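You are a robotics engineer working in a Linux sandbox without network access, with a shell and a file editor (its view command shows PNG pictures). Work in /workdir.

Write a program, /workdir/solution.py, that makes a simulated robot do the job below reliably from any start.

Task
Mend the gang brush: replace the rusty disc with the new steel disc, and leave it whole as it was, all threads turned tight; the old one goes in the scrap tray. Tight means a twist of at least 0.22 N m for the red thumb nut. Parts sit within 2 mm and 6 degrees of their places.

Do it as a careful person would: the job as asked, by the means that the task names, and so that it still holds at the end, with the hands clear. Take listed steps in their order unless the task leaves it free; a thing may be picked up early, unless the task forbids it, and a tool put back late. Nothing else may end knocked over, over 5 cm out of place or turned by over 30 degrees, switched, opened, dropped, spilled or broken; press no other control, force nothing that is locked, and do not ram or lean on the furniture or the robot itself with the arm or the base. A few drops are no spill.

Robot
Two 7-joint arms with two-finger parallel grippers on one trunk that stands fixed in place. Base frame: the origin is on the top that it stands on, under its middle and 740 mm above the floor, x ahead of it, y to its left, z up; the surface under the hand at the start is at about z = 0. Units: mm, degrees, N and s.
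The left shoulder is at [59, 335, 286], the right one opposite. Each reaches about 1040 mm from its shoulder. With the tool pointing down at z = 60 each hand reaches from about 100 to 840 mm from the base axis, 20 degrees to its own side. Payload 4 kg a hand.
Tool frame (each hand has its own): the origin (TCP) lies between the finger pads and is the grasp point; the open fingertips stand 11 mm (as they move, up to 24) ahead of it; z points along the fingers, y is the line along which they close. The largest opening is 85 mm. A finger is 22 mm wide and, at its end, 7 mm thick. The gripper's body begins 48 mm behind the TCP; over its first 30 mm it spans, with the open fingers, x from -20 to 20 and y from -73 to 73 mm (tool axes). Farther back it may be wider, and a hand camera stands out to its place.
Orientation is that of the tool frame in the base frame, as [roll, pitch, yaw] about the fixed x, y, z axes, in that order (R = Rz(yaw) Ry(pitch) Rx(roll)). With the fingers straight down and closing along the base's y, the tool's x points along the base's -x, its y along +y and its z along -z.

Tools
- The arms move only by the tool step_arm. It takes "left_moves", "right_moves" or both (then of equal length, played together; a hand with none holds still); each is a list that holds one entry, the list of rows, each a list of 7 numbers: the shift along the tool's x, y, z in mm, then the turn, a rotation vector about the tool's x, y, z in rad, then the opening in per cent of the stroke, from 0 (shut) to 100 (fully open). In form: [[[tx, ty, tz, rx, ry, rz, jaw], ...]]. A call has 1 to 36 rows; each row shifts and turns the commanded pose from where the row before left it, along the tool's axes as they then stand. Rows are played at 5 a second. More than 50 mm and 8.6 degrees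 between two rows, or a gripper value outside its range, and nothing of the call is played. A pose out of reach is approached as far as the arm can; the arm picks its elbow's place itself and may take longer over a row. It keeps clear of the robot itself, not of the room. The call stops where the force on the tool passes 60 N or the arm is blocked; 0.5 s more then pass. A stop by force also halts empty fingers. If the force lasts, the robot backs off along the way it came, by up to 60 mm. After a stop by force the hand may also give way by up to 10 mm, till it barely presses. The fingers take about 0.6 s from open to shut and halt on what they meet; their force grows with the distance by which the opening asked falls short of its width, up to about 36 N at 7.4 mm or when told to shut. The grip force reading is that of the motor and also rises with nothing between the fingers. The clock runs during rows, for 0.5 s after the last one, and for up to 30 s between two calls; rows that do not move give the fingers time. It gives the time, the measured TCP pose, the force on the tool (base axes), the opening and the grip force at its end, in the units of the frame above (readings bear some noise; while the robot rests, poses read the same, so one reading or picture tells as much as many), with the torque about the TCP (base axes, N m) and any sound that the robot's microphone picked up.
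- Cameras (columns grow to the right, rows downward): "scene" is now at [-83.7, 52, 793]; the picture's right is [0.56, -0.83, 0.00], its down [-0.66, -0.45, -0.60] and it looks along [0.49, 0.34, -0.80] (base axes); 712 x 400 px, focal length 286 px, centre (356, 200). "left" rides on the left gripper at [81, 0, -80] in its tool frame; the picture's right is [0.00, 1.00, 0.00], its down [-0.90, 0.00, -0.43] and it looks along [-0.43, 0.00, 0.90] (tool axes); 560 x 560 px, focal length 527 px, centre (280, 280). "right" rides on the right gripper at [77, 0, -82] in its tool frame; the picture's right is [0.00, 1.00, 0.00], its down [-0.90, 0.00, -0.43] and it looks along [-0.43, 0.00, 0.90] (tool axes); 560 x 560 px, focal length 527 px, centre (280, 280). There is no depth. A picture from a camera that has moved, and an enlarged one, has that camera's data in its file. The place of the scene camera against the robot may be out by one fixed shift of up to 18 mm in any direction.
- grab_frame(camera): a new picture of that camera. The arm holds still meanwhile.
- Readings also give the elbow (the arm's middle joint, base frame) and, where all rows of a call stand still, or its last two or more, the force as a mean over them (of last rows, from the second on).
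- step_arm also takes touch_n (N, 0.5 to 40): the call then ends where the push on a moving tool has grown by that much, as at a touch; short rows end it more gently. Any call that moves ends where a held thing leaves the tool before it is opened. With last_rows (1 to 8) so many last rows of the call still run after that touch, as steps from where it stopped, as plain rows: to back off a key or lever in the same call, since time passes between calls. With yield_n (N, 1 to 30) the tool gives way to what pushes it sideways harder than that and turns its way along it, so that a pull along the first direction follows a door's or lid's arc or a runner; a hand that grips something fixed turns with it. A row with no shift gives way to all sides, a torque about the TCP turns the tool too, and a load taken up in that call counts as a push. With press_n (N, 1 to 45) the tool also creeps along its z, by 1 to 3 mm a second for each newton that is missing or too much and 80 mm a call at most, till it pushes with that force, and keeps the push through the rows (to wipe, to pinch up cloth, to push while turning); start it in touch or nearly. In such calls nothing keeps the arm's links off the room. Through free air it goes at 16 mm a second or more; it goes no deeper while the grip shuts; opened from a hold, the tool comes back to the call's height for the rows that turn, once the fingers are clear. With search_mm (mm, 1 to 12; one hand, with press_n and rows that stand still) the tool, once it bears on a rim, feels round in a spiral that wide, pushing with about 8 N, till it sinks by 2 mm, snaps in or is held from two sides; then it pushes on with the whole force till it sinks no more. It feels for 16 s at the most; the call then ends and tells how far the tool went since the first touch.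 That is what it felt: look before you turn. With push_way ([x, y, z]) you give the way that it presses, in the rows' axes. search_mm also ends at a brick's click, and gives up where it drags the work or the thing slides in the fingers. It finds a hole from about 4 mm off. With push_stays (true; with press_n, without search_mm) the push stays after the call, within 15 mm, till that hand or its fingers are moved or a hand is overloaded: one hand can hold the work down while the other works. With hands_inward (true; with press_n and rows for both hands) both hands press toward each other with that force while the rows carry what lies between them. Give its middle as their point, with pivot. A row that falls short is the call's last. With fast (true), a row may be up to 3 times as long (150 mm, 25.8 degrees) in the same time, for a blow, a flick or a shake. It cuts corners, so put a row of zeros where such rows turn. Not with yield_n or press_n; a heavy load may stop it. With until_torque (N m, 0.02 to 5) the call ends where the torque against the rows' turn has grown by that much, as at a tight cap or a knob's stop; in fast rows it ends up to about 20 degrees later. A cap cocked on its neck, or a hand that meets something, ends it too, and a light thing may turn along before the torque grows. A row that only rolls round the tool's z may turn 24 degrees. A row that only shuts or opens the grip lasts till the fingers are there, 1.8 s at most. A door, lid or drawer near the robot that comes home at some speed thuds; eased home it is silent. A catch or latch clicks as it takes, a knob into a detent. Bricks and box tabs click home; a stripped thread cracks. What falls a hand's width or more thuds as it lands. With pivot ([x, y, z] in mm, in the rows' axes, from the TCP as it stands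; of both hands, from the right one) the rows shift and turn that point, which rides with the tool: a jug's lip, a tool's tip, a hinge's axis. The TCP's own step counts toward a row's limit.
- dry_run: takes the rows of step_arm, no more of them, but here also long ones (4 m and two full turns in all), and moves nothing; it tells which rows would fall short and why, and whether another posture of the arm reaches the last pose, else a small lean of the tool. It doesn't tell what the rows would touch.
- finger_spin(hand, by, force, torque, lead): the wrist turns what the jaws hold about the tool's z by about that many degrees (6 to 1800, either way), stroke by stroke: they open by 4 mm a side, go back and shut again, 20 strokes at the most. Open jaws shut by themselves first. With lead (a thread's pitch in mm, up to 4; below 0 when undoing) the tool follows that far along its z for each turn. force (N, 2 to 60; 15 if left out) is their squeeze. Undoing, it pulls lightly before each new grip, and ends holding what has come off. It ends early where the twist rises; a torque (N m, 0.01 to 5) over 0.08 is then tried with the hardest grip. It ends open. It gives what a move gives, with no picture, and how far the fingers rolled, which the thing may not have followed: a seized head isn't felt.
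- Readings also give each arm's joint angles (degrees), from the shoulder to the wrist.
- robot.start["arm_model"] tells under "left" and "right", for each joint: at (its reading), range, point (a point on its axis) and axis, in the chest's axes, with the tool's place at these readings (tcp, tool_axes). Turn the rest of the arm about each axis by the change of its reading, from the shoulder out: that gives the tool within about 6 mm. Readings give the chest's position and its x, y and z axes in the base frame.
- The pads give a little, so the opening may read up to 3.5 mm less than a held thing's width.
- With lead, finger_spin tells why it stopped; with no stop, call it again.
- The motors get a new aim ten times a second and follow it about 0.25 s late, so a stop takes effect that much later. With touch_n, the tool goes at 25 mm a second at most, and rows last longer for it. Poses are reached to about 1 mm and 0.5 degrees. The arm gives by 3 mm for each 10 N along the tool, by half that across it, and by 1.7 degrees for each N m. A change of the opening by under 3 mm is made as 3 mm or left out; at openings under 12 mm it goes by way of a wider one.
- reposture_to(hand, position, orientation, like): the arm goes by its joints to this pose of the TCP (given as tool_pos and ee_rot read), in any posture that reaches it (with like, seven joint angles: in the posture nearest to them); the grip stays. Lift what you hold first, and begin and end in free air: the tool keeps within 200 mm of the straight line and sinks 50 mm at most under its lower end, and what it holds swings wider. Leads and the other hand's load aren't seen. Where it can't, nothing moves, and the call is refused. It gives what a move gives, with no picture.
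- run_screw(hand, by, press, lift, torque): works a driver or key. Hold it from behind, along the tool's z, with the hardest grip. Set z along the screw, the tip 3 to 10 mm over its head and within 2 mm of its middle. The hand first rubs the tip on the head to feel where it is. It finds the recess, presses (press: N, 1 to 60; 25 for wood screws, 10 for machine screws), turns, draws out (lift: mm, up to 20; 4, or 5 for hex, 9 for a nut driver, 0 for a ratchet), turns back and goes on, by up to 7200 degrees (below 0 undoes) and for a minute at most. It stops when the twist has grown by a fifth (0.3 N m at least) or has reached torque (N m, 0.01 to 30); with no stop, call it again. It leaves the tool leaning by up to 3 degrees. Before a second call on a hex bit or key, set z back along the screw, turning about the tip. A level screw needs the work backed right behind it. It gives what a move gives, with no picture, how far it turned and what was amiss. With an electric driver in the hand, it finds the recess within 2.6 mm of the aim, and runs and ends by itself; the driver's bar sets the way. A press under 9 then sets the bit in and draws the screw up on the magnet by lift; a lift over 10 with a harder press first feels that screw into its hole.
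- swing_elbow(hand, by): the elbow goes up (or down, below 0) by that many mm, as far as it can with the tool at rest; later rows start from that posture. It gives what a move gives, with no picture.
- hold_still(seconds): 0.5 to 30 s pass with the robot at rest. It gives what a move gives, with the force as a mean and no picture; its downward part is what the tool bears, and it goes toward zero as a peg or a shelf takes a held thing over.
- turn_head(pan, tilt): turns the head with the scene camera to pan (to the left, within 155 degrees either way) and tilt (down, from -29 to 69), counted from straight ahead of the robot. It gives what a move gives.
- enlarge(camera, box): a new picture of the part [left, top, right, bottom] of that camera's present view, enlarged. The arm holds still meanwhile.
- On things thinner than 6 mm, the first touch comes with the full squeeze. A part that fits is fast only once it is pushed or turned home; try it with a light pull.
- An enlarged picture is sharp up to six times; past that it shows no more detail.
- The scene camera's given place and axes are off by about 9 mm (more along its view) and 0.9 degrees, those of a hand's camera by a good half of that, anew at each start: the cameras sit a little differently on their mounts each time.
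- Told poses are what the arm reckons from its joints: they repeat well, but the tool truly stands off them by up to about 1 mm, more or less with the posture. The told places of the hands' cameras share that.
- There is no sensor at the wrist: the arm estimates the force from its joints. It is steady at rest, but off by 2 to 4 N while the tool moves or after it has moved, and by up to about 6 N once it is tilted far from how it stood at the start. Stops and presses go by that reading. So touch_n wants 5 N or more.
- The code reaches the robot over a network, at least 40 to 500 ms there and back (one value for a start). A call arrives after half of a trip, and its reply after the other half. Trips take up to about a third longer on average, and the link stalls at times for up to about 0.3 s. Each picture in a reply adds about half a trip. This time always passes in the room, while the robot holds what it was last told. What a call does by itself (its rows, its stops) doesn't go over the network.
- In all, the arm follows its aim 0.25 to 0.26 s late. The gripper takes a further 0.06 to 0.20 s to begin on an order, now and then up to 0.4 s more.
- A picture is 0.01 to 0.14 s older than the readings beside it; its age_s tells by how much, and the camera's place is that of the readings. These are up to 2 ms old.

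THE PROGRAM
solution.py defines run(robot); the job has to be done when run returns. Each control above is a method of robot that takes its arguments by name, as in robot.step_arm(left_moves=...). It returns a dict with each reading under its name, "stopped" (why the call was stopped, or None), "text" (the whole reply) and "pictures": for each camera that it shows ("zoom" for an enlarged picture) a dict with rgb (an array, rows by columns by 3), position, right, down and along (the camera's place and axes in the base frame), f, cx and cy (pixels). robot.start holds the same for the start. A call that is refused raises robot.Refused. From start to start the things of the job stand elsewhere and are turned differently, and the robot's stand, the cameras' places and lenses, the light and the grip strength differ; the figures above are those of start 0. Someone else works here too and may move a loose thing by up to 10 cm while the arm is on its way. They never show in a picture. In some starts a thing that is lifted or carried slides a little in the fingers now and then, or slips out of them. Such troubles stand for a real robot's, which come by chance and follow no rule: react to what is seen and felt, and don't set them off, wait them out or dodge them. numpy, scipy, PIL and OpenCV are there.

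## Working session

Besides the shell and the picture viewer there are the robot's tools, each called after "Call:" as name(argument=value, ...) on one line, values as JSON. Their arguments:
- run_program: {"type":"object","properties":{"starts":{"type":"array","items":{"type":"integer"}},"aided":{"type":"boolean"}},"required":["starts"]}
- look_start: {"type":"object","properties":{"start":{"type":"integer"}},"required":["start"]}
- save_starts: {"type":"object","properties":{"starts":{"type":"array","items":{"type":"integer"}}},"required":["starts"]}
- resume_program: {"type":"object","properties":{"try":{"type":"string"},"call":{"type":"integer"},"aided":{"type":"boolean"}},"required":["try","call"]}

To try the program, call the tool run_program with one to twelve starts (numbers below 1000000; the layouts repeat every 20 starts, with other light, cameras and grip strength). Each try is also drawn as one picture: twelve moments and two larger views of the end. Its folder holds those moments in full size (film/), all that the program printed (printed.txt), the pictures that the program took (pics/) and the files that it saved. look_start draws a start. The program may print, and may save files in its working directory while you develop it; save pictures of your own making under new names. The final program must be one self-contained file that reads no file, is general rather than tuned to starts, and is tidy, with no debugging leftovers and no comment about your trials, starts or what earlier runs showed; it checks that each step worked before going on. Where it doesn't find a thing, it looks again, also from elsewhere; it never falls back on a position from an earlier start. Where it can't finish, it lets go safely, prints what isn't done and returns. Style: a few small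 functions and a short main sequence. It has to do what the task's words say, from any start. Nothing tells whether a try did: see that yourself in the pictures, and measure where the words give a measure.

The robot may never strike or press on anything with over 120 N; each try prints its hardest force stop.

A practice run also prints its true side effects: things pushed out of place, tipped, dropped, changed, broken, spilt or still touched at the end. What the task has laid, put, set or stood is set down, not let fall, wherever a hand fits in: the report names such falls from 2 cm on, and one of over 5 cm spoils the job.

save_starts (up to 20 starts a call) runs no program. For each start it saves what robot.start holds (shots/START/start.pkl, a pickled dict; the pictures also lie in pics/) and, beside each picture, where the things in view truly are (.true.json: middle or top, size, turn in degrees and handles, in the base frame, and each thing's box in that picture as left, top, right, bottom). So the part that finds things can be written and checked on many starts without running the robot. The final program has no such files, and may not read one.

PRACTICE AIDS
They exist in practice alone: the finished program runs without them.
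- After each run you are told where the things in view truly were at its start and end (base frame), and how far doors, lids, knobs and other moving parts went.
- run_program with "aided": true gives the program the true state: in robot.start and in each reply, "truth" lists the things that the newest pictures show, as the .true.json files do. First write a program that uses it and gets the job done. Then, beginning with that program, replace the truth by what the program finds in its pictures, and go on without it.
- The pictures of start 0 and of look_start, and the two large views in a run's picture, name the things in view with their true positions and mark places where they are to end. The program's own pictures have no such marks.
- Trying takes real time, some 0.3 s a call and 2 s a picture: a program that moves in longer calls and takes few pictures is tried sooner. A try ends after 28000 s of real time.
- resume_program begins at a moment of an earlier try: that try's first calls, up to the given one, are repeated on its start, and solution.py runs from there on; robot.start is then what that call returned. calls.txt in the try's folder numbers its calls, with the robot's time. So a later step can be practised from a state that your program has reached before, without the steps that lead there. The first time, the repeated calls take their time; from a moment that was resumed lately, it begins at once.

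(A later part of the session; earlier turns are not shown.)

```bash
cd /workdir; cat src/c_arm.py src/d_plan.py
```

```text
# ---------------------------------------------------------------- the arms

class Arm:
    """One arm: its kinematics and its plain moves."""

    def __init__(self, robot, hand):
        self.robot, self.hand, self.reply = robot, hand, robot.start
        model, chest = robot.start['arm_model'][hand], np.array(robot.start['chest position'])
        self.zero, self.range, self.axis = (np.array(model[key]) for key in ('at', 'range', 'axis'))
        self.point, self.tcp, self.axes = model['point'] + chest, model['tcp'] + chest, np.transpose(model['tool_axes'])
        self.opening, self.aim = 85, self.pose()
        self.mount = calibrate(robot.start['pictures'][hand], *self.aim, self.read('opening'))
        self.station = None    # how it takes hold on the spindle
        self.spindle = None    # where it sees the spindle from there

    def read(self, name):
        return np.array(self.reply[f'{self.hand}_{name}'])

    def pose(self):
        return self.read('tool_pos'), Rotation.from_euler('xyz', self.read('ee_rot'), degrees=True).as_matrix()

    def holds(self, part):
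        least = part.kind.height if part.on_rim else part.kind.width
        return least - 5 < self.read('opening') < part.shape.width + 4

    def view(self):
        picture = self.robot.grab_frame(camera=self.hand)['pictures'][self.hand]
        if self.mount is None and self.opening:
            self.mount = calibrate(picture, *self.pose(), self.read('opening'))
        return View(picture, self.mount)

    def forward(self, postures):
        """Places of the seven joints and the TCP, and the tool's axes."""
        axes, shift, places = np.eye(3), np.zeros(3), []
        for i, point in enumerate(self.point):
            places.append(axes @ point + shift)
            turn = np.multiply.outer(postures[..., i] - self.zero[i], self.axis[i])
            axes = axes @ Rotation.from_rotvec(turn, degrees=True).as_matrix()
            shift = places[-1] - axes @ point
        return np.stack(np.broadcast_arrays(*places, axes @ self.tcp + shift), -2), axes @ self.axes

    def postures(self, tcp, axes, flip):
        """Joint angles that reach these poses with the elbow up; flip (1 or -1) picks the wrist's side."""
        straight, rest = self.forward(np.zeros(7))
        upper, fore, hand = np.diff(straight[1::2, 2])
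        x, y, z = (tcp - hand * axes[..., 2] - level(straight[0], straight[1, 2])).T
        bend = np.arccos(np.clip((x * x + y * y + z * z - upper ** 2 - fore ** 2) / (2 * upper * fore), -1, 1))
        tilt = np.arctan2(np.hypot(x, y), z) - np.arctan2(fore * np.sin(bend), upper + fore * np.cos(bend))
        swing, way = np.arctan2(y, x), self.axis[0, 2]
        forearm = Rotation.from_euler('ZY', np.column_stack([swing, tilt + bend]))
        wrist = (forearm.inv() * Rotation.from_matrix(axes @ rest.T)).as_euler('ZYZ')
        wrist = (wrist + (flip < 0) * np.array([np.pi, 0, np.pi])) * [-way, flip, -way]
        return (np.degrees(np.column_stack([swing * way, tilt, 0 * x, bend, wrist])) + 180) % 360 - 180

    def clearance(self, postures, balls, blocks):
        """Least distance between the blocks and the forearm, wrist and hand."""
        places, axes = self.forward(postures)
        hand = places[:, 7:] + balls[:, :3] @ axes.transpose(0, 2, 1)
        forearm = np.linspace(places[:, 3], places[:, 5], 6, axis=1)
        return np.minimum((gap(hand, blocks) - balls[:, 3]).min(1), gap(forearm, blocks).min(1) - 55)

    def level_ways(self, start, end):
        """Ways between two postures on which the hand turns only about the upright, so that a part stays level."""
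        places, axes = self.forward(np.array([start, end]))
        *tilt, yaw = Rotation.from_matrix(axes[1] @ axes[0].T).as_rotvec(degrees=True)
        along = np.linspace(0, 1, 25)[:, None]
        bows = np.random.default_rng(0).normal(0, (50, 50, 30, 25), (120, 2, 4))
        bows[0] = 0
        for bow in bows if norm(tilt) < 6 else ():
            for turn in (yaw, yaw - 360 * np.sign(yaw)):
                way = along * [*(places[1, 7] - places[0, 7]), turn] + np.sin(np.pi * along * [1, 2]) @ bow
                turned = Rotation.from_rotvec(way[:, 3:] * UP, degrees=True).as_matrix() @ axes[0]
                way = self.postures(places[0, 7] + way[:, :3], turned, np.sign(end[5]))
                way[[0, -1]] = start, end
                steps = abs(np.diff(way, axis=0)).max(1)
                if steps.max() < 50 and self.slack(way) > 0:
                    yield way[np.linspace(0, 24, min(int(steps.sum() / 30) + 2, 9), dtype=int)]

    def free_ways(self, start, end):
        """Ways between two postures: straight, over the top, and round."""
        yield np.array([start, end])
        detours = np.random.default_rng(0).normal((0, -10, 0, 0, 0, 0, 0), (15, 10, 0, 20, 20, 20, 20), (300, 2, 7))
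        detours *= np.linspace(.4, 2.5, 300)[:, None, None]
        detours[:4] = np.outer((-6, -12, -24, -40), np.eye(7)[1])[:, None]
        for first, last in detours:
            yield np.clip([start, start + first, end + last, end], *(self.range + [1, -1]).T)

    def slack(self, postures):
        """How far the joints stay from their limits, and the elbow from being straight."""
        return min((postures - self.range[:, 0]).min(), (self.range[:, 1] - postures).min(), postures[:, 3].min() - 15)

    def call(self, tool, **args):
        try:
            self.reply = getattr(self.robot, tool)(**args)
        except self.robot.Refused as why:
            raise Setback(f'{tool} was refused: {why}') from None
        if self.reply['stopped']:
            self.aim = self.pose()
        return self.reply['stopped'] or ''

    def slide(self, goal, axes=None, stride=40, **guard):
        """Move the TCP along a straight line; tells whether something stopped it."""
        start, before = self.aim
        axes = before if axes is None else axes
        turn = Rotation.from_matrix(before.T @ axes).as_rotvec()
        n = min(int(max(norm(goal - start) / stride, norm(turn) / .14)) + 1, 36)
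        steps = (goal - start) / n @ (before @ Rotation.from_rotvec(np.outer(range(n), turn / n)).as_matrix())
        rows = [[*step.tolist(), *(turn / n).tolist(), self.opening / .85] for step in steps]
        if self.call('step_arm', **{f'{self.hand}_moves': [rows]}, **guard):
            return True
        if norm(self.pose()[0] - goal) > 10:
            self.aim = self.pose()
            raise Setback(f'the {self.hand} hand fell short')
        self.aim = goal, axes
        return False

    def rise(self, z, **guard):
        return self.slide(level(self.aim[0], z), **guard)

    def grip(self, opening):
        self.opening = opening
        self.slide(self.aim[0])

    def swing(self, posture, most=70):
        """Go by the joints, in hops short enough to keep to the straight line between the postures."""
        start = self.read('joint angles')
        for hop in np.linspace(start, posture, int(abs(posture - start).max() / most) + 2)[1:]:
            places, axes = self.forward(hop)
            try:
                stopped = self.call('reposture_to', hand=self.hand, position=places[7].tolist(), like=hop.tolist(),
                                    orientation=Rotation.from_matrix(axes).as_euler('xyz', degrees=True).tolist())
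            except Setback:
                if most < 15:
                    raise
                return self.swing(posture, most / 2)
            if stopped:
                raise Setback(stopped)
            self.aim = places[7], axes


# ---------------------------------------------------------------- planning

class Bench:
    """What is known of the work place, and the choice of ways through it."""

    def __init__(self, robot):
        self.robot = robot
        self.arms = [Arm(robot, 'right'), Arm(robot, 'left')]    # the one at work comes first
        self.parts, self.leaflet = [], []
        self.top = None                                          # points of the bench top
        self.spots = []                                          # (worth, point) of those with room, the best first
        self.brush = self.plate_yaw = self.tray = self.tray_yaw = None
        self.current, self.failed = None, []                     # the plan in use, and those that led to a setback
        self.gauge = None                                        # a slanting look at the tight nut: plan and result

    def map(self, view):
        """Lay out the bench from the scene camera; gives the likeliest place of a loose disc."""
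        step = 4
        points = sheet(np.array([250, 250, 0]), 600, step)
        tint, seen = view.tints(points), view.sees(points)
        tint -= np.median(tint[seen & (abs(norm(points, axis=2) - 140) < 40)], 0)
        wood = ndimage.binary_opening(seen & (abs(tint) < .08).all(2), iterations=2)
        wood &= largest(ndimage.binary_dilation(wood, iterations=10))
        top = hull(wood)
        pale = ndimage.binary_fill_holes(top & ~wood & (abs(tint[..., 0] + .12) < .12))
        leaflet = largest(ndimage.binary_opening(pale, iterations=12))
        leaflet = pale & ndimage.binary_dilation(leaflet, iterations=40, mask=pale)
        nut = points[lone_patch(tint[..., 0] > .3, top & ~leaflet, 44 / step)]
        self.brush = level(nut + (view.at - nut) * TIP / view.at[2], 0)
        self.tray, self.tray_yaw, _ = find_tray(view, self.brush, 400)
        self.leaflet = leaflet_blocks(points[leaflet], self.brush)
        room = step * ndimage.distance_transform_edt(wood)
        worth = np.minimum(room, 90) / 5 - norm(points - self.brush, axis=2) / 8
        grid = (np.indices(top.shape) % 5 == 0).all(0)
        self.top, free = points[grid & top], grid & (room > 50)
        self.spots = sorted(zip(worth[free], points[free]), key=lambda spot: -spot[0])
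        return points[lone_patch(~wood, top & ~leaflet & (gap(points, TRUNK) > 50), DISC.width / step)]

    def blocks(self, arm, target=None):
        """The obstacles for an arm; whatever stands at the target is the work itself, not an obstacle."""
        things = [block(part.at, part.at[2] + part.shape.height, part.shape.width / 2)
                  for part in self.parts if part.place in ('bench', 'tray')]
        if self.brush is not None:
            empty = [part.seat for part in self.parts if part.seat and part.place in ('bench', 'hand')]
            stack = min(empty, default=PERCH + NUT.height)
            things += [block(self.brush, stack, DISC.width / 2), block(self.brush, TIP + 5, SPINDLE.width)]
        things = [thing for thing in things if target is None or norm(thing[:2] - target[:2]) > 10]
        things += [block(other.point[0], 340 if other is arm else 700, 47) for other in self.arms]
        if self.plate_yaw is not None:
            things.append(block(self.brush, 8, half=PLATE, yaw=self.plate_yaw))
        if self.tray is not None:
            for side in range(4):
                yaw, (out, along) = self.tray_yaw + 90 * side, np.roll(TRAY, side)
                things.append(block(self.tray + (out - 2) * direction(yaw), 30, 2, (0, along - 2), yaw))
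        return things + self.leaflet + TRUNK + WALLS

    def plan(self, arm, shape, at, lean=LEAN, sweep=0, back=0, headings=range(0, 360, 10)):
        """The best way to come straight down on a part (or short of it by back) and roll there by sweep, or None."""
        rolls = np.linspace(0, sweep, abs(sweep) // 10 + 1)
        share, roll = np.transpose([(1, 0), (.7, 0), (.4, 0), (.15, 0)] + [(0, roll) for roll in rolls])
        stages = np.add.outer(headings, roll).ravel()
        tcp = at + grip_offset(shape, stages, lean) - back * direction(stages)
        tcp[:, 2] += np.resize(share, len(tcp)) * (HOVER - tcp[:, 2])
        blocks, plans = self.blocks(arm, at), []
        if sweep:    # a spin is only allowed farther from the arms' feet
            blocks += [block(other.point[0], 215, 56) for other in self.arms]
        for flip in (1, -1):
            postures = arm.postures(tcp, tool_axes(stages, lean), flip)
            clear = arm.clearance(postures, hand_balls(shape.width + PLAY), blocks).reshape(len(headings), -1).min(1)
            for heading, room, way in zip(headings, clear, postures.reshape(len(headings), -1, 7)):
                slack, whirl = arm.slack(way), abs(np.diff(way, axis=0)).max()
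                if room > 1 and slack > 1 and whirl < 60:
                    travel = abs(way[0] - arm.read('joint angles')).max()
                    failures = sum(bad.arm is arm and abs(bad.posture - way[0]).max() < 30 for bad in self.failed)
                    bend = 35 if at[2] > TIP else min(abs(way[:, 5]).min(), 35)
                    merit = min(room, 20) + min(slack, 10) + min(bend / 1.5, 2 * bend - 27) + abs(sweep) / 3
                    merit -= travel / 7 + 12 * failures
                    plans.append(Plan(arm, way[0], heading, lean, sweep, merit))
        return self.best(plans)

    def best(self, plans):
        """The best of the plans there are; a change of arms counts against one."""
        return max(filter(None, plans), key=lambda plan: plan.merit - 15 * (plan.arm is not self.arms[0]), default=None)

    def plan_for(self, arm, place, part=None):
        """How this arm would take hold of a part, or let go of it, on the spindle, in the tray or where it lies."""
        if place == 'spindle':
            arm.station = arm.station or self.plan(arm, DISC, level(self.brush, SEATS[0]))
            return arm.station
        return self.plan(arm, part.shape, part.at if place == part.place else self.tray)

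    def corner_plan(self, part):
        """How to get at a loose part that lies in a tight corner, with the hand at another lean."""
        leans = () if part.place == 'spindle' else (0, 20, 55)
        return self.best(self.plan(arm, part.shape, part.at, lean) for arm in self.arms for lean in leans)

    def spin_plan(self, way):
        """How to take the nut from above, with room to roll it down (1) or up (-1)."""
        return self.best(self.plan(arm, NUT, level(self.brush, SEATS[-1]), 0, -sweep * way)
                         for arm in self.arms for sweep in (40, 70, 100, 130, 160))

    def parking(self, arm, part, lean, goal):
        """A free spot where this arm can leave a part, and whence an arm can take it on to the goal."""
        takers = [other for other in self.arms if self.plan_for(other, 'tray' if goal == 'tray' else 'spindle', part)]
        again = 0 if part.on_rim or part.upside_down else LEAN
        others = [block(other.at, 20, other.shape.width / 2) for other in self.parts if other.place == 'bench']
        others += [block(self.tray, 30, 15, TRAY, self.tray_yaw), block(self.brush, 8, max(PLATE))]
        choices = []
        for worth, spot in self.spots:
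            plan = gap(spot, others) > part.shape.width / 2 + 22 and self.plan(arm, part.shape, spot, lean)
            onward = plan and self.best(self.plan(other, part.shape, spot, again) for other in takers)
            if onward:
                choices.append((worth + plan.merit + onward.merit - 15 * (onward.arm is not arm), plan, spot))
            if len(choices) == 40:
                break
        if not choices:
            raise Setback('there is no room to put it down')
        choices = [choice[1:] for choice in sorted(choices, key=lambda choice: -choice[0])[:10]]
        ends = [np.array([arm.read('joint angles'), plan.posture]) for plan, _ in choices]
        return next((choice for choice, way in zip(choices, ends) if self.clear(arm, way, arm.level_ways)), choices[0])

    def clear(self, arm, ends, ways):
        """The stops of the best of the ways between two postures; none if none keeps clear of things."""
        blocks, balls = self.blocks(arm), np.vstack([hand_balls(85), (0, 0, 0, DISC.width / 2)])
        other = self.arms[arm is self.arms[0]]
        resting = other.forward(np.array(REST[other.hand]))[0][3:]

        def measure(path):
            places = arm.forward(path)[0]
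            apart = norm(places[:, 3:, None] - resting, axis=3).min() - 180
            room = min(arm.clearance(path, balls, blocks).min(), places[:, 7, 2].min() - 120, apart, 20)
            return room, norm(np.diff(places[:, 7], axis=0), axis=1).sum()

        (at_ends, straight), choices = measure(ends), []
        for stops in ways(*ends):
            room, length = measure(np.linspace(stops[:-1], stops[1:], 60 // len(stops), axis=1).reshape(-1, 7))
            if room > at_ends - 4 and length < 1.1 * straight + 20:
                return list(stops[1:])
            if room > min(at_ends - 3, 2):
                turning = abs(np.diff(stops, axis=0)).max(1).sum()
                choices.append((min(room, 12) - length / 40 - turning / 15, list(stops[1:])))
        return max(choices, key=lambda choice: choice[0])[1] if choices else []

    def route(self, start, plan):
        """Stops from a posture to where a plan begins, on a level way if there is one."""
        arm, ends = plan.arm, np.array([start, plan.posture])
        return self.clear(arm, ends, arm.level_ways) or self.clear(arm, ends, arm.free_ways)

    def travel(self, plan):
        """Swing an arm to where its plan begins, once the other has made room; gives that arm."""
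        if plan is None:
            raise Setback('no arm gets there')
        if plan.arm is not self.arms[0]:
            self.rest()
            self.arms.reverse()
        self.current = plan
        stops = self.route(plan.arm.read('joint angles'), plan)
        if not stops:
            raise Setback(f'no clear way for the {plan.arm.hand} arm')
        for stop in stops:
            plan.arm.swing(stop)
        return plan.arm

    def rest(self):
        arm = self.arms[0]
        self.travel(Plan(arm, np.array(REST[arm.hand])))
```

```bash
cd /workdir; cat src/e_job.py; cat mk.sh mkdev.sh; cat dev/res1.py
```

```text
# ---------------------------------------------------------------- looking

def look_at(bench, target, back, arms=None):
    """A picture of a place from above, taken from that far back, or None if no arm gets there."""
    plan = bench.best(bench.plan(arm, DISC, level(target, HOVER - 25), back=back) for arm in arms or bench.arms)
    try:
        return bench.travel(plan).view()
    except Setback:
        return None


def sight(bench, view, part, reach):
    """Tells whether the view shows the part within reach of where it should be, and notes its place."""
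    others = [other.at for other in bench.parts if other is not part and other.place in ('bench', 'tray')]
    if view and part.on_rim:
        top, *_ = find_on_rim(view, part, reach) or [None]
    else:
        top = view and find(view, part.shape, part.colour, part.at + part.shape.height * UP, reach, others)
    if top is not None:
        part.at = level(top, part.at[2])
    return top is not None


def search(bench, part):
    """Sweep the bench with a hand camera, from where the part should be outward, till two views agree on it."""
    near = part.at
    for back in (100, 30):
        unseen = bench.top[norm(bench.top - near, axis=1) < 450]
        while len(unseen):
            part.at = level(unseen[norm(unseen - near, axis=1).argmin()], near[2])
            unseen = unseen[norm((unseen - part.at)[:, :2], axis=1) > 100]
            view = look_at(bench, part.at, back)
            for part.on_rim in (False, True) if part.place == 'lost' and part.kind in ON_RIM else (False,):
                if sight(bench, view, part, 170):
                    if sight(bench, look_at(bench, part.at, 0) or look_at(bench, part.at, 60), part, 10):
                        return
    raise DeadEnd(f'the {part.name} is nowhere to be seen')


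def inspect_tray(bench, arms=None):
    """Measure the tray with a hand camera, from elsewhere if not all of it shows."""
    for back in (130, 100, 160, 70):
        view = look_at(bench, bench.tray, back, arms)
        if view:
            bench.tray, bench.tray_yaw, half = find_tray(view, bench.tray, 200)
            if abs(half - TRAY).max() < 6:
                return
    raise Setback('no view shows the whole tray')


def note_resting_place(bench, part):
    in_tray = gap(part.at, [block(bench.tray, 99, half=TRAY, yaw=bench.tray_yaw)]) < -10
    on_foot = gap(part.at, [block(bench.brush, 99, half=PLATE, yaw=bench.plate_yaw)]) < 0
    part.place, part.at = 'tray' if in_tray else 'bench', level(part.at, bench.tray[2] if in_tray else 8 * on_foot)


def find_again(bench, part):
    """Look for a lost part on the spindle, then on the bench, and see how it lies."""
    bench.arms[0].grip(DISC.width + PLAY)
    part.on_rim = part.upside_down = False
    near, part.at = part.at, level(bench.brush, PERCH if part.kind == NUT else part.seat)
    if part.seat and sight(bench, look_at(bench, bench.brush, 0), part, 3):
        part.place = 'spindle'
        return
    part.at = level(near, 0)
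    search(bench, part)
    note_resting_place(bench, part)
    if part.shape == NUT:
        view = look_at(bench, part.at, 170) or look_at(bench, part.at, 130)
        part.upside_down = sight(bench, view, part, 10) and neck_ahead(view, part.at + NUT.height / 2 * UP, UP)


def identify(bench, seat):
    """The part that lies on top of the stack, at this height."""
    shape, names = (SPACER, SPACERS) if SEATS.index(seat) % 2 else (DISC, DISCS)
    for back in (0, 10, 20):
        view = look_at(bench, bench.brush, back)
        for colour, name in names.items():
            part = Part(name, shape, colour, seat, at=level(bench.brush, seat))
            if sight(bench, view, part, 4):
                bench.parts.append(part)
                return part
    raise DeadEnd(f'the part at height {seat} is not as expected')


def overview(bench):
    """Swing both arms out of the scene camera's way and map the bench; gives that camera's view."""
    for arm in bench.arms:
        arm.rise(max(arm.aim[0][2], 340))
    for arm in bench.arms[::-1]:
        arm.swing(np.array(REST[arm.hand]))
    for pan, tilt in ((50, 58), (25, 52), (75, 62)):
        bench.robot.turn_head(pan=pan, tilt=tilt)
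        scene = View(bench.robot.grab_frame(camera='scene')['pictures']['scene'])
        with suppress(Setback):
            bench.map(scene)
            return scene
    raise DeadEnd('the scene camera does not show the work')


def survey(bench):
    """Find the nut, the tray and the new disc; the nut's place also sets the scene camera's map right."""
    scene = overview(bench)
    if (plan := bench.spin_plan(-1)) and plan.arm is not bench.arms[0]:
        bench.arms.reverse()
    nut = Part('nut', NUT, 'red', SEATS[-1], at=level(bench.brush, SEATS[-1]))
    search(bench, nut)
    scene.at += level(nut.at - bench.brush, 0)
    new = Part('new disc', DISC, 'grey', None, 'bench', bench.map(scene))
    bench.brush = level(nut.at, 0)
    bench.plate_yaw = find_plate_yaw(bench.arms[0].view(), bench.brush)
    if sight(bench, look_at(bench, bench.brush, 100), nut, 10):
        bench.gauge = bench.current, nut.at
    inspect_tray(bench)
    search(bench, new)
    bench.parts += [nut, new]
    return nut, new


def sits_low(bench, nut):
    """Tells whether the same slanting look as at first shows the nut at the same height."""
    if bench.gauge is None:
        return nut.at[2] < nut.seat + 2
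    plan, first = bench.gauge
    top = find(bench.travel(plan).view(), NUT, nut.colour, first + NUT.height * UP, 10)
    return top is not None and norm((top - first)[:2]) < 1.5


# ---------------------------------------------------------------- handling

def take(bench, part, plan):
    """Come down on a part, steering by two looks on the way, and lift it."""
    arm = bench.travel(plan)
    offset, axes = grip_offset(part.shape, plan.heading, plan.lean), tool_axes(plan.heading, plan.lean)
    arm.grip(part.shape.width + PLAY)
    planned = part.at
    for height, reach in ((HOVER, 130), (part.at[2] + offset[2] + 45, 15)):
        arm.slide(level(part.at + offset, height), axes)
        if part.place == 'spindle':
            sight(bench, arm.view(), part, 3)
        elif not sight(bench, arm.view(), part, reach):
            part.place = 'lost'
            raise Moved('it is not where it was')
        if norm(part.at - planned) > 6:
            raise Moved('it has moved')
    arm.slide(level(part.at + offset, height))
    if arm.slide(part.at + offset, stride=5, touch_n=9) and arm.aim[0][2] > part.at[2] + offset[2] + 3:
        raise Setback('something is in the way of the hand')
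    arm.grip(0)
    lift(arm, part)


def lift(arm, part):
    part.place = 'hand'
    if not arm.holds(part) or arm.rise(HOVER, stride=15) or not arm.holds(part):
        raise Setback('the fingers do not hold it')


def lower(arm, part, offset, at, touch_n, early):
    """Feel the held part down to its place, let go and rise; it may touch that much early."""
    goal = at + offset
    touched = arm.slide(goal - 12 * UP, stride=3.5, touch_n=touch_n)
    if not arm.holds(part) or not touched or arm.aim[0][2] > goal[2] + early:
        raise Setback('it did not come down on its place')
    arm.grip(part.shape.width + PLAY)
    part.place, part.at = 'lost', at
    arm.rise(HOVER)


def set_down(bench, part, plan, spot):
    arm = bench.travel(plan)
    offset = grip_offset(part.shape, plan.heading, plan.lean)
    arm.slide(level(spot + offset, spot[2] + offset[2] + 40), tool_axes(plan.heading, plan.lean))
    lower(arm, part, offset, spot, touch_n=7, early=10)
    if not sight(bench, arm.view(), part, 25):
        raise Setback('it is not where it was put')
    note_resting_place(bench, part)


def park(bench, part, goal, lean):
    plan, spot = bench.parking(bench.arms[0], part, lean, goal)
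    bench.spots = [(worth, other) for worth, other in bench.spots if norm(other - spot) > 30]
    set_down(bench, part, plan, spot)


def scrap(bench, part):
    inspect_tray(bench, bench.arms[:1])
    set_down(bench, part, bench.plan_for(bench.arms[0], 'tray', part), bench.tray)
    inspect_tray(bench)
    note_resting_place(bench, part)


def measure_spindle(bench, arm):
    """See the spindle's tip from where parts will be lined up with it, so that the camera's errors cancel."""
    heading = bench.travel(arm.station).station.heading
    arm.grip(DISC.width + PLAY)
    arm.slide(level(bench.brush, TIP + 6) + grip_offset(DISC, heading, LEAN), tool_axes(heading, LEAN))
    arm.spindle = find(arm.view(), SPINDLE, None, level(bench.brush, TIP), 4)
    arm.rise(HOVER)
    if arm.spindle is None:
        raise Setback('the spindle does not show')


def thread_on(bench, part):
    """Line the held part's hole up with the spindle by eye and slide it down."""
    arm = bench.travel(bench.arms[0].station)
    offset = grip_offset(part.shape, arm.station.heading, LEAN)
    arm.slide(level(arm.spindle, TIP + 20) + offset, tool_axes(arm.station.heading, LEAN))
    if arm.rise(TIP + 6 + offset[2], stride=5, touch_n=9):
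        raise Setback('it hangs too low in the fingers')
    for _ in range(6):
        top = find(arm.view(), part.shape, part.colour, arm.pose()[0] - offset + part.shape.height * UP, 12)
        if top is None:
            raise Setback('it does not lie level in the fingers')
        error = level(arm.spindle - top, 0)
        if norm(error) < .6:
            break
        arm.slide(arm.aim[0] + .75 * error)
    seat = level(arm.spindle, PERCH if part.shape == NUT else part.seat)
    lower(arm, part, level(arm.aim[0] - seat, offset[2]), seat, touch_n=11, early=4)
    if not sight(bench, arm.view(), part, 4):
        raise Setback('it is not on the spindle')
    part.place = 'spindle'


def pulls_free(arm):
    """Shut the fingers on the nut and try it with a light pull."""
    arm.grip(0)
    return not arm.rise(arm.aim[0][2] + 8, stride=1.5, touch_n=8)


def stroke(bench, nut, way):
    """Take the nut from above and turn it down (1) or up (-1) as far as the wrist has room; tells what stopped it."""
    plan = bench.spin_plan(way)
    arm = bench.travel(plan)
    arm.grip(NUT.width + PLAY)
    goal = level(bench.brush, nut.at[2]) + grip_offset(NUT, 0, 0)
    arm.slide(level(goal, HOVER), tool_axes(plan.heading, 0))
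    if arm.slide(goal, stride=5, touch_n=9):
        raise Setback('something is in the way of the hand')
    room = abs(arm.reply.get(f"{arm.hand} joints allow a turn about the tool's z of", (360, 360))[way < 0]) - 20
    if room < 30:
        raise Setback('the wrist has no room to roll')
    by, limit = way * min(abs(plan.sweep), room), {'torque': TWIST} if way > 0 else {}
    stopped = arm.call('finger_spin', hand=arm.hand, by=by, lead=way * PITCH, force=25, **limit)
    arm.aim, rolled = arm.pose(), arm.reply.get('fingers rolled', 0)
    if arm.read('opening') < NUT.width - 5:
        nut.place = 'lost'
        raise Setback('the fingers did not meet it')
    bench.brush = level(arm.aim[0], 0)
    nut.at = level(bench.brush, np.clip(nut.at[2] - PITCH * rolled / 360, nut.seat, PERCH))
    if 'come off' in stopped or (way < 0 and nut.at[2] == PERCH and pulls_free(arm)):
        arm.opening = 0
        lift(arm, nut)
    else:
        arm.grip(NUT.width + PLAY)
        arm.rise(HOVER)
    return stopped


def unscrew(bench, nut):
    for _ in range(STROKES):
        stroke(bench, nut, -1)
        if nut.place == 'hand':
            return
    raise DeadEnd('the nut does not come off')


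# ---------------------------------------------------------------- the job

def carry(bench, part, goal):
    """Take a part up, and on to the tray or the spindle if one arm does both with ease."""
    picks = [bench.plan_for(arm, part.place, part) for arm in bench.arms]
    easy = [pick for pick in picks if pick and pick.merit > 0]
    legs = [(pick, bench.plan_for(pick.arm, goal, part)) for pick in easy if goal != 'bench']
    direct = bench.best(pick for pick, onward in legs if onward and bench.route(pick.posture, onward))
    if not direct:
        return take(bench, part, bench.best(easy or picks + [bench.corner_plan(part)]))
    if goal == 'spindle' and direct.arm.spindle is None:
        return measure_spindle(bench, direct.arm)
    take(bench, part, direct)
    (scrap if goal == 'tray' else thread_on)(bench, part)


def turn_over(bench, part):
    """Tip a part from its rim onto its foot, or from its head onto its rim; from a corner it is fetched first."""
    lean, headings = -25, range(0, 360, 10)
    if part.on_rim:
        lean, headings, view = 0, (), look_at(bench, part.at, 0)
        if outline := view and find_on_rim(view, part, 10):
            middle, yaw, _ = outline
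            headings = (yaw + 180 * neck_ahead(view, middle, direction(yaw)),) if part.kind == NUT else (yaw, yaw + 180)
    plan = headings and bench.best(bench.plan(arm, part.shape, part.at, lean, headings=headings) for arm in bench.arms)
    if not plan:
        return carry(bench, part, 'bench')
    take(bench, part, plan)
    park(bench, part, 'bench', 55)
    part.place = 'lost'


def regroup(bench, part, why):
    """After a setback, get the hand clear and take stock."""
    print(f'{part.name}: {why}')
    arm = bench.arms[0]
    if part.place == 'hand' and not arm.holds(part):
        part.place, part.at = 'lost', level(arm.pose()[0], 0)
        arm.grip(part.shape.width + PLAY)
    elif not isinstance(why, Moved):
        bench.failed.append(bench.current)
        if bench.current is arm.station:
            arm.station = arm.spindle = None
    arm.rise(max(arm.aim[0][2], HOVER))


def shift(bench, part, goal):
    """Bring a part to the bench, the tray or the spindle, from wherever it gets to on the way."""
    for _ in range(24):
        if part.place == 'lost':
            find_again(bench, part)
        if part.place == goal and not (part.on_rim or part.upside_down):
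            return
        try:
            if part.place == 'hand':
                park(bench, part, goal, bench.current.lean)
            elif part.on_rim or part.upside_down:
                turn_over(bench, part)
            elif part.place == 'spindle' and part.kind == NUT:
                unscrew(bench, part)
            else:
                carry(bench, part, goal)
        except Setback as why:
            regroup(bench, part, why)
    raise DeadEnd(f'the {part.name} did not get to the {goal}')


def run_down(bench, nut):
    """Turn the nut down till two grips in a row find it tight; tells whether it then sits on the stack."""
    tight = 0
    for _ in range(STROKES):
        try:
            tight = tight + 1 if 'rose to the torque' in stroke(bench, nut, 1) else 0
            if tight >= 2:
                return sits_low(bench, nut)
        except Setback as why:
            regroup(bench, nut, why)
            shift(bench, nut, 'spindle')
    return False


def fasten(bench, nut):
    """Put the nut on and tighten it; one that binds high up is taken off and started anew."""
    for again in range(3):
        if again:
            shift(bench, nut, 'bench')
        shift(bench, nut, 'spindle')
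        if run_down(bench, nut):
            return
    raise DeadEnd('the nut did not come tight on the stack')


def unstack(bench):
    """Lay the parts aside down to the rusty disc; gives that, and the others from the lowest up."""
    aside = []
    for seat in SEATS[-2::-1]:
        part = identify(bench, seat)
        if part.colour == 'rusty':
            return part, aside
        shift(bench, part, 'bench')
        aside.insert(0, part)
    raise DeadEnd('no disc looks rusty')


def withdraw(bench):
    """Lay down whatever is still held and take the arm away."""
    for part in bench.parts:
        if part.place == 'hand':
            shift(bench, part, 'bench')
    bench.rest()


def run(robot):
    bench = Bench(robot)
    try:
        nut, new = survey(bench)
        shift(bench, nut, 'bench')
        rusty, aside = unstack(bench)
        shift(bench, rusty, 'tray')
        new.seat, rusty.seat = rusty.seat, None
        for part in [new] + aside:
            shift(bench, part, 'spindle')
        fasten(bench, nut)
        print('The brush is mended.')
    except (Setback, DeadEnd) as why:
        print(f'Not done: {why}.', *(f'{part.name}: {part.place};' for part in bench.parts))
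    try:
        withdraw(bench)
    except (Setback, DeadEnd) as why:
        print(f'The arm is not back at rest: {why}.')
#!/bin/sh
# mk.sh extra-files... : assemble solution.py
cd /workdir; cat src/a_head.py src/b_vis.py src/c_arm.py src/d_plan.py src/e_job.py "$@" > solution.py
#!/bin/sh
cd /workdir; sh mk.sh dev/log.py "$@"
sed -i 's/^    return points.reshape(-1, 3)\[score.argmax()\] if score.max/    globals()["_score"] = [score.max()]\n&/' solution.py


import pickle, json
from PIL import Image
def _load(p):
    j=json.load(open(p[:-4]+'.json')); j=j.get('camera',j) if isinstance(j.get('camera'),dict) else j
    j['rgb']=np.array(Image.open(p).convert('RGB'))
    for k in ('position','right','down','along'): j[k]=np.array(j[k])
    return j
def _bench(robot, start, scene, brush):
    now = robot.start; robot.start = pickle.load(open(f'/workdir/shots/{start}/start.pkl', 'rb'))
    bench = Bench(robot)
    for arm in bench.arms:
        arm.reply = now; arm.aim = arm.pose(); arm.opening = float(arm.read('opening'))
    v = View(_load(scene)); bench.map(v); v.at += level(brush - bench.brush, 0); bench.map(v)
    bench.brush, bench.plate_yaw, bench.tray, bench.tray_yaw = brush, 45, brush + [106, 177, 4], 45
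    return bench
def _run(robot):
    bench = _bench(robot, 111, '/workdir/runs/030_start111/pics/012_scene.png', np.array([218.7, 318.4, 0]))
    nut = Part('nut', NUT, 'red', SEATS[-1], 'lost', np.array([280, 180, 0.])); bench.parts = [nut]
    bench.current = Plan(bench.arms[0], None, 0, 40)
    try:
        shift(bench, nut, 'bench')
        print('righted', nut)
    except (Setback, DeadEnd) as why:
        print('Not done', why, nut)
```

```bash
cd /workdir; ls runs | tail -12; grep -n -i 'refus' runs/032*/log.txt | cut -c1-330 | head -12; grep -h -i 'refus' runs/0[12]*/log.txt runs/030*/log.txt | grep -v '#####' | cut -c1-200 | sed 's/[0-9.-]\+/N/g' | sort | uniq -c | sort -rn | head; cat dev/log.py; cat dev/ref.py
```

```text
028_start112
028_start113
028_start115
028_start117
029_start12
030_start111
030_start115
030_start20
030_start37
030_start4
030_start46
032_start111
138:116 reposture_to REFUSED it found no way there; nothing moved [ 48.5 191.6 180. ] [91.1 34.9  0.  81.8 -0.  63.3 29.8]
139:117 reposture_to REFUSED it found no way there; nothing moved [ 48.5 191.6 180. ] [91.1 34.9  0.  81.8 -0.  63.3 29.8]
140:118 reposture_to REFUSED it found no way there; nothing moved [ 48.5 191.6 180. ] [91.1 34.9  0.  81.8 -0.  63.3 29.8]
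142:120 reposture_to REFUSED it found no way there; nothing moved [ 48.5 191.6 180. ] [91.1 34.9  0.  81.8 -0.  63.3 29.8]
143:##### nut: reposture_to was refused: it found no way there; nothing moved
149:126 reposture_to REFUSED it found no way there; nothing moved [ 48.5 191.6 180. ] [91.1 34.9  0.  81.8 -0.  63.3 32.6]
151:128 reposture_to REFUSED it found no way there; nothing moved [ 48.5 191.6 180. ] [91.1 34.9  0.  81.8 -0.  63.3 32.6]
153:130 reposture_to REFUSED it found no way there; nothing moved [ 48.5 191.6 180. ] [91.1 34.9  0.  81.8 -0.  63.3 32.6]
154:131 reposture_to REFUSED it found no way there; nothing moved [ 38.4 186.  175.3] [90.6 34.4  1.2 83.8 -5.3 61.7 38.6]
155:##### nut: reposture_to was refused: it found no way there; nothing moved
161:137 reposture_to REFUSED it found no way there; nothing moved [ 48.5 191.6 180. ] [91.1 34.9  0.  81.8 -0.  63.3 29.8]
163:139 reposture_to REFUSED it found no way there; nothing moved [ 48.5 191.6 180. ] [91.1 34.9  0.  81.8 -0.  63.3 29.8]
     12 N reposture_to REFUSED it found no way there; nothing moved [N N N] [N N  N  N  N  N N]
      8 N reposture_to REFUSED it found no way there; nothing moved [N N N ] [N N  N  N  N  N N]
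      5 N reposture_to REFUSED it found no way there; nothing moved [N N N] [  N   N    N   N    N  N N]
      4 N reposture_to REFUSED it found no way there; nothing moved [N N N] [N N  N  N N  N N]
      4 N reposture_to REFUSED it found no way there; nothing moved [N N N] [N N  N  N  N  N  N]
      4 N reposture_to REFUSED it found no way there; nothing moved [N N N] [ N  N  N N N   N N]
      4 N reposture_to REFUSED it found no way there; nothing moved [N N N] [ N  N   N  N N N N]
      4 N reposture_to REFUSED it found no way there; nothing moved [N N N] [ N  N   N   N N  N N]
      4 N reposture_to REFUSED it found no way there; nothing moved [N N N] [ N   N    N   N N  N    N ]
      4 N reposture_to REFUSED it found no way there; nothing moved [N N N] [  N  N    N   N   N   N N]


# ======== development harness
import time as _time, traceback as _tb, sys as _sys
_run, _find = run, find
_log = open('log.txt', 'w', buffering=1)
np.set_printoptions(precision=1, suppress=True, linewidth=200)
def _say(*a): print(*a, file=_log)
def find(view, shape, colour, near, reach, others=()):
    r = _find(view, shape, colour, near, reach, others)
    _say('      find', shape.width, colour, near, reach, '->', r if r is None else (r - near)[:2], '%.2f' % _score[0]); return r
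class _Robot:
    def __init__(s, r): s.r = r; s.start = r.start; s.Refused = r.Refused; s.n = 0; s.t0 = _time.time(); s.known = {}
    def __getattr__(s, name):
        def f(**k):
            s.n += 1
            if _time.time() - s.t0 > 2400: raise RuntimeError('practice time limit')
            fr = _sys._getframe(1); who = []
            while fr and fr.f_code.co_name != 'run': who.append(fr.f_code.co_name); fr = fr.f_back
            who = [w for w in who if w not in ('call', 'slide', 'view', 'shift', 'carry', 'swing', 'unscrew', 'fasten', 'run_down')][::-1]
            try: r = getattr(s.r, name)(**k)
            except s.Refused as e: _say(s.n, name, 'REFUSED', e, np.array(k.get('position')), np.array(k.get('like'))); raise
            h = k.get('hand') or k.get('camera') or ('left' if 'left_moves' in k else 'right')
            if name == 'grab_frame':
                t = [(x['name'][:8], *[round(c) for c in x['centre']], x.get('tilt')) for x in r.get('truth') or [] if 'centre' in x and any(w in x['name'] for w in ('disc', 'nut', 'spacer', 'tray'))]
                _say(s.n, 'pic', h, '>'.join(who), *[x for x in t if s.known.get(x) is None]); s.known.update({x: 1 for x in t})
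            elif h in ('left', 'right') and 'time_s' in r:
                g = lambda n: np.array(r[f'{h}_{n}'])
                _say(s.n, r['time_s'], '(%d)' % (_time.time() - s.t0), name[:4], h[0], '>'.join(who), g('tool_pos'), 'F', g('wrist_force'), 'o', g('opening'),
                     'q', g('joint angles').round().astype(int), *(['rolled', r.get('fingers rolled'), r.get('strokes')] if name == 'finger_spin' else []),
                     *(['STOP', r['stopped'].replace('the force on the tool changed by as much as was asked', 'touch').split('; the commanded')[0]] if r['stopped'] else []),
                     *['!!' + l for l in r['text'].split('\n') if l.strip() and not l.startswith(('left_', 'right_', 'chest', 'head', 'time_s', 'stopped', 'hardest', 'stops so', 'fingers rolled', 'strokes', 'taken')) and 'f, cx' not in l and 'joints allow' not in l])
            return r
        return f
_print = print
def print(*a, **k):
    _print(*a, **k)
    if 'file' not in k: _print('#####', *a, file=_log)
def run(robot):
    try: _run(_Robot(robot))
    except Exception: _say(_tb.format_exc()); _print(_tb.format_exc()[-600:])
from p2 import *
import re,glob
b=make(9); A={a.hand[0]:a for a in b.arms}
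ref=[];ok=[]
for f in sorted(glob.glob('../runs/02[4-9]*/log.txt')+glob.glob('../runs/03*/log.txt')):
    L=open(f).read().split('\n')[:1500]; h='r'
    for i,l in enumerate(L):
        g=re.match(r'\d+ ([\d.]+) \(\d+\) (\w+) ([rl]) (\S+) \[(.*?)\].* o ([\d.]+) q \[(.*?)\]',l)
        if g:
            h=g[3]; ok.append((h,np.array(g[7].split(),float),float(g[6]),g[2]))
        g=re.match(r'\d+ reposture_to REFUSED (.*?) \[(.*?)\] \[(.*?)\]',l)
        if g and (L[i+1].startswith('###') or 'pic' in L[i+1]):
            q=np.array(g[3].split(),float); p=np.array(g[2].split(),float)
            h=min(A,key=lambda k:norm(A[k].forward(q)[0][7]-p))
            ref.append((h,q,ok[-1][2],f[8:-8],ok[-1][1],L[i+1][:30],L[i+2].split()[5] if len(L[i+2].split())>5 else ''))
def d(h,q,o):
    a=A[h]; P,ax=a.forward(q); balls=hand_balls(o); W=P[7]+balls[:,:3]@ax.T
    out=[]
    for k in 'rl':
        out.append((gap(W,[block(A[k].point[0],340,0)])-balls[:,3]).min())
    up=np.linspace(P[1],P[3],20); out.append((norm(W[:,None]-up,axis=2).min(1)-balls[:,3]).min())
    out.append((gap(W,TRUNK)-balls[:,3]).min())
    return np.array(out),P[7]
seen=set()
for h,q,o,f,q0,m,n in ref:
    k=(h,*(q/10).round())
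    if k in seen: continue
    seen.add(k); print(f.ljust(14),h,q,'from',q0,*d(h,q,o),o,m[6:18],n)
for h in 'rl':
    D=np.array([d(*x[:3])[0] for x in ok[::3] if x[0]==h and x[3]=='repo']); print(h,np.percentile(D,[0,.5,2,5],axis=0).T)
```

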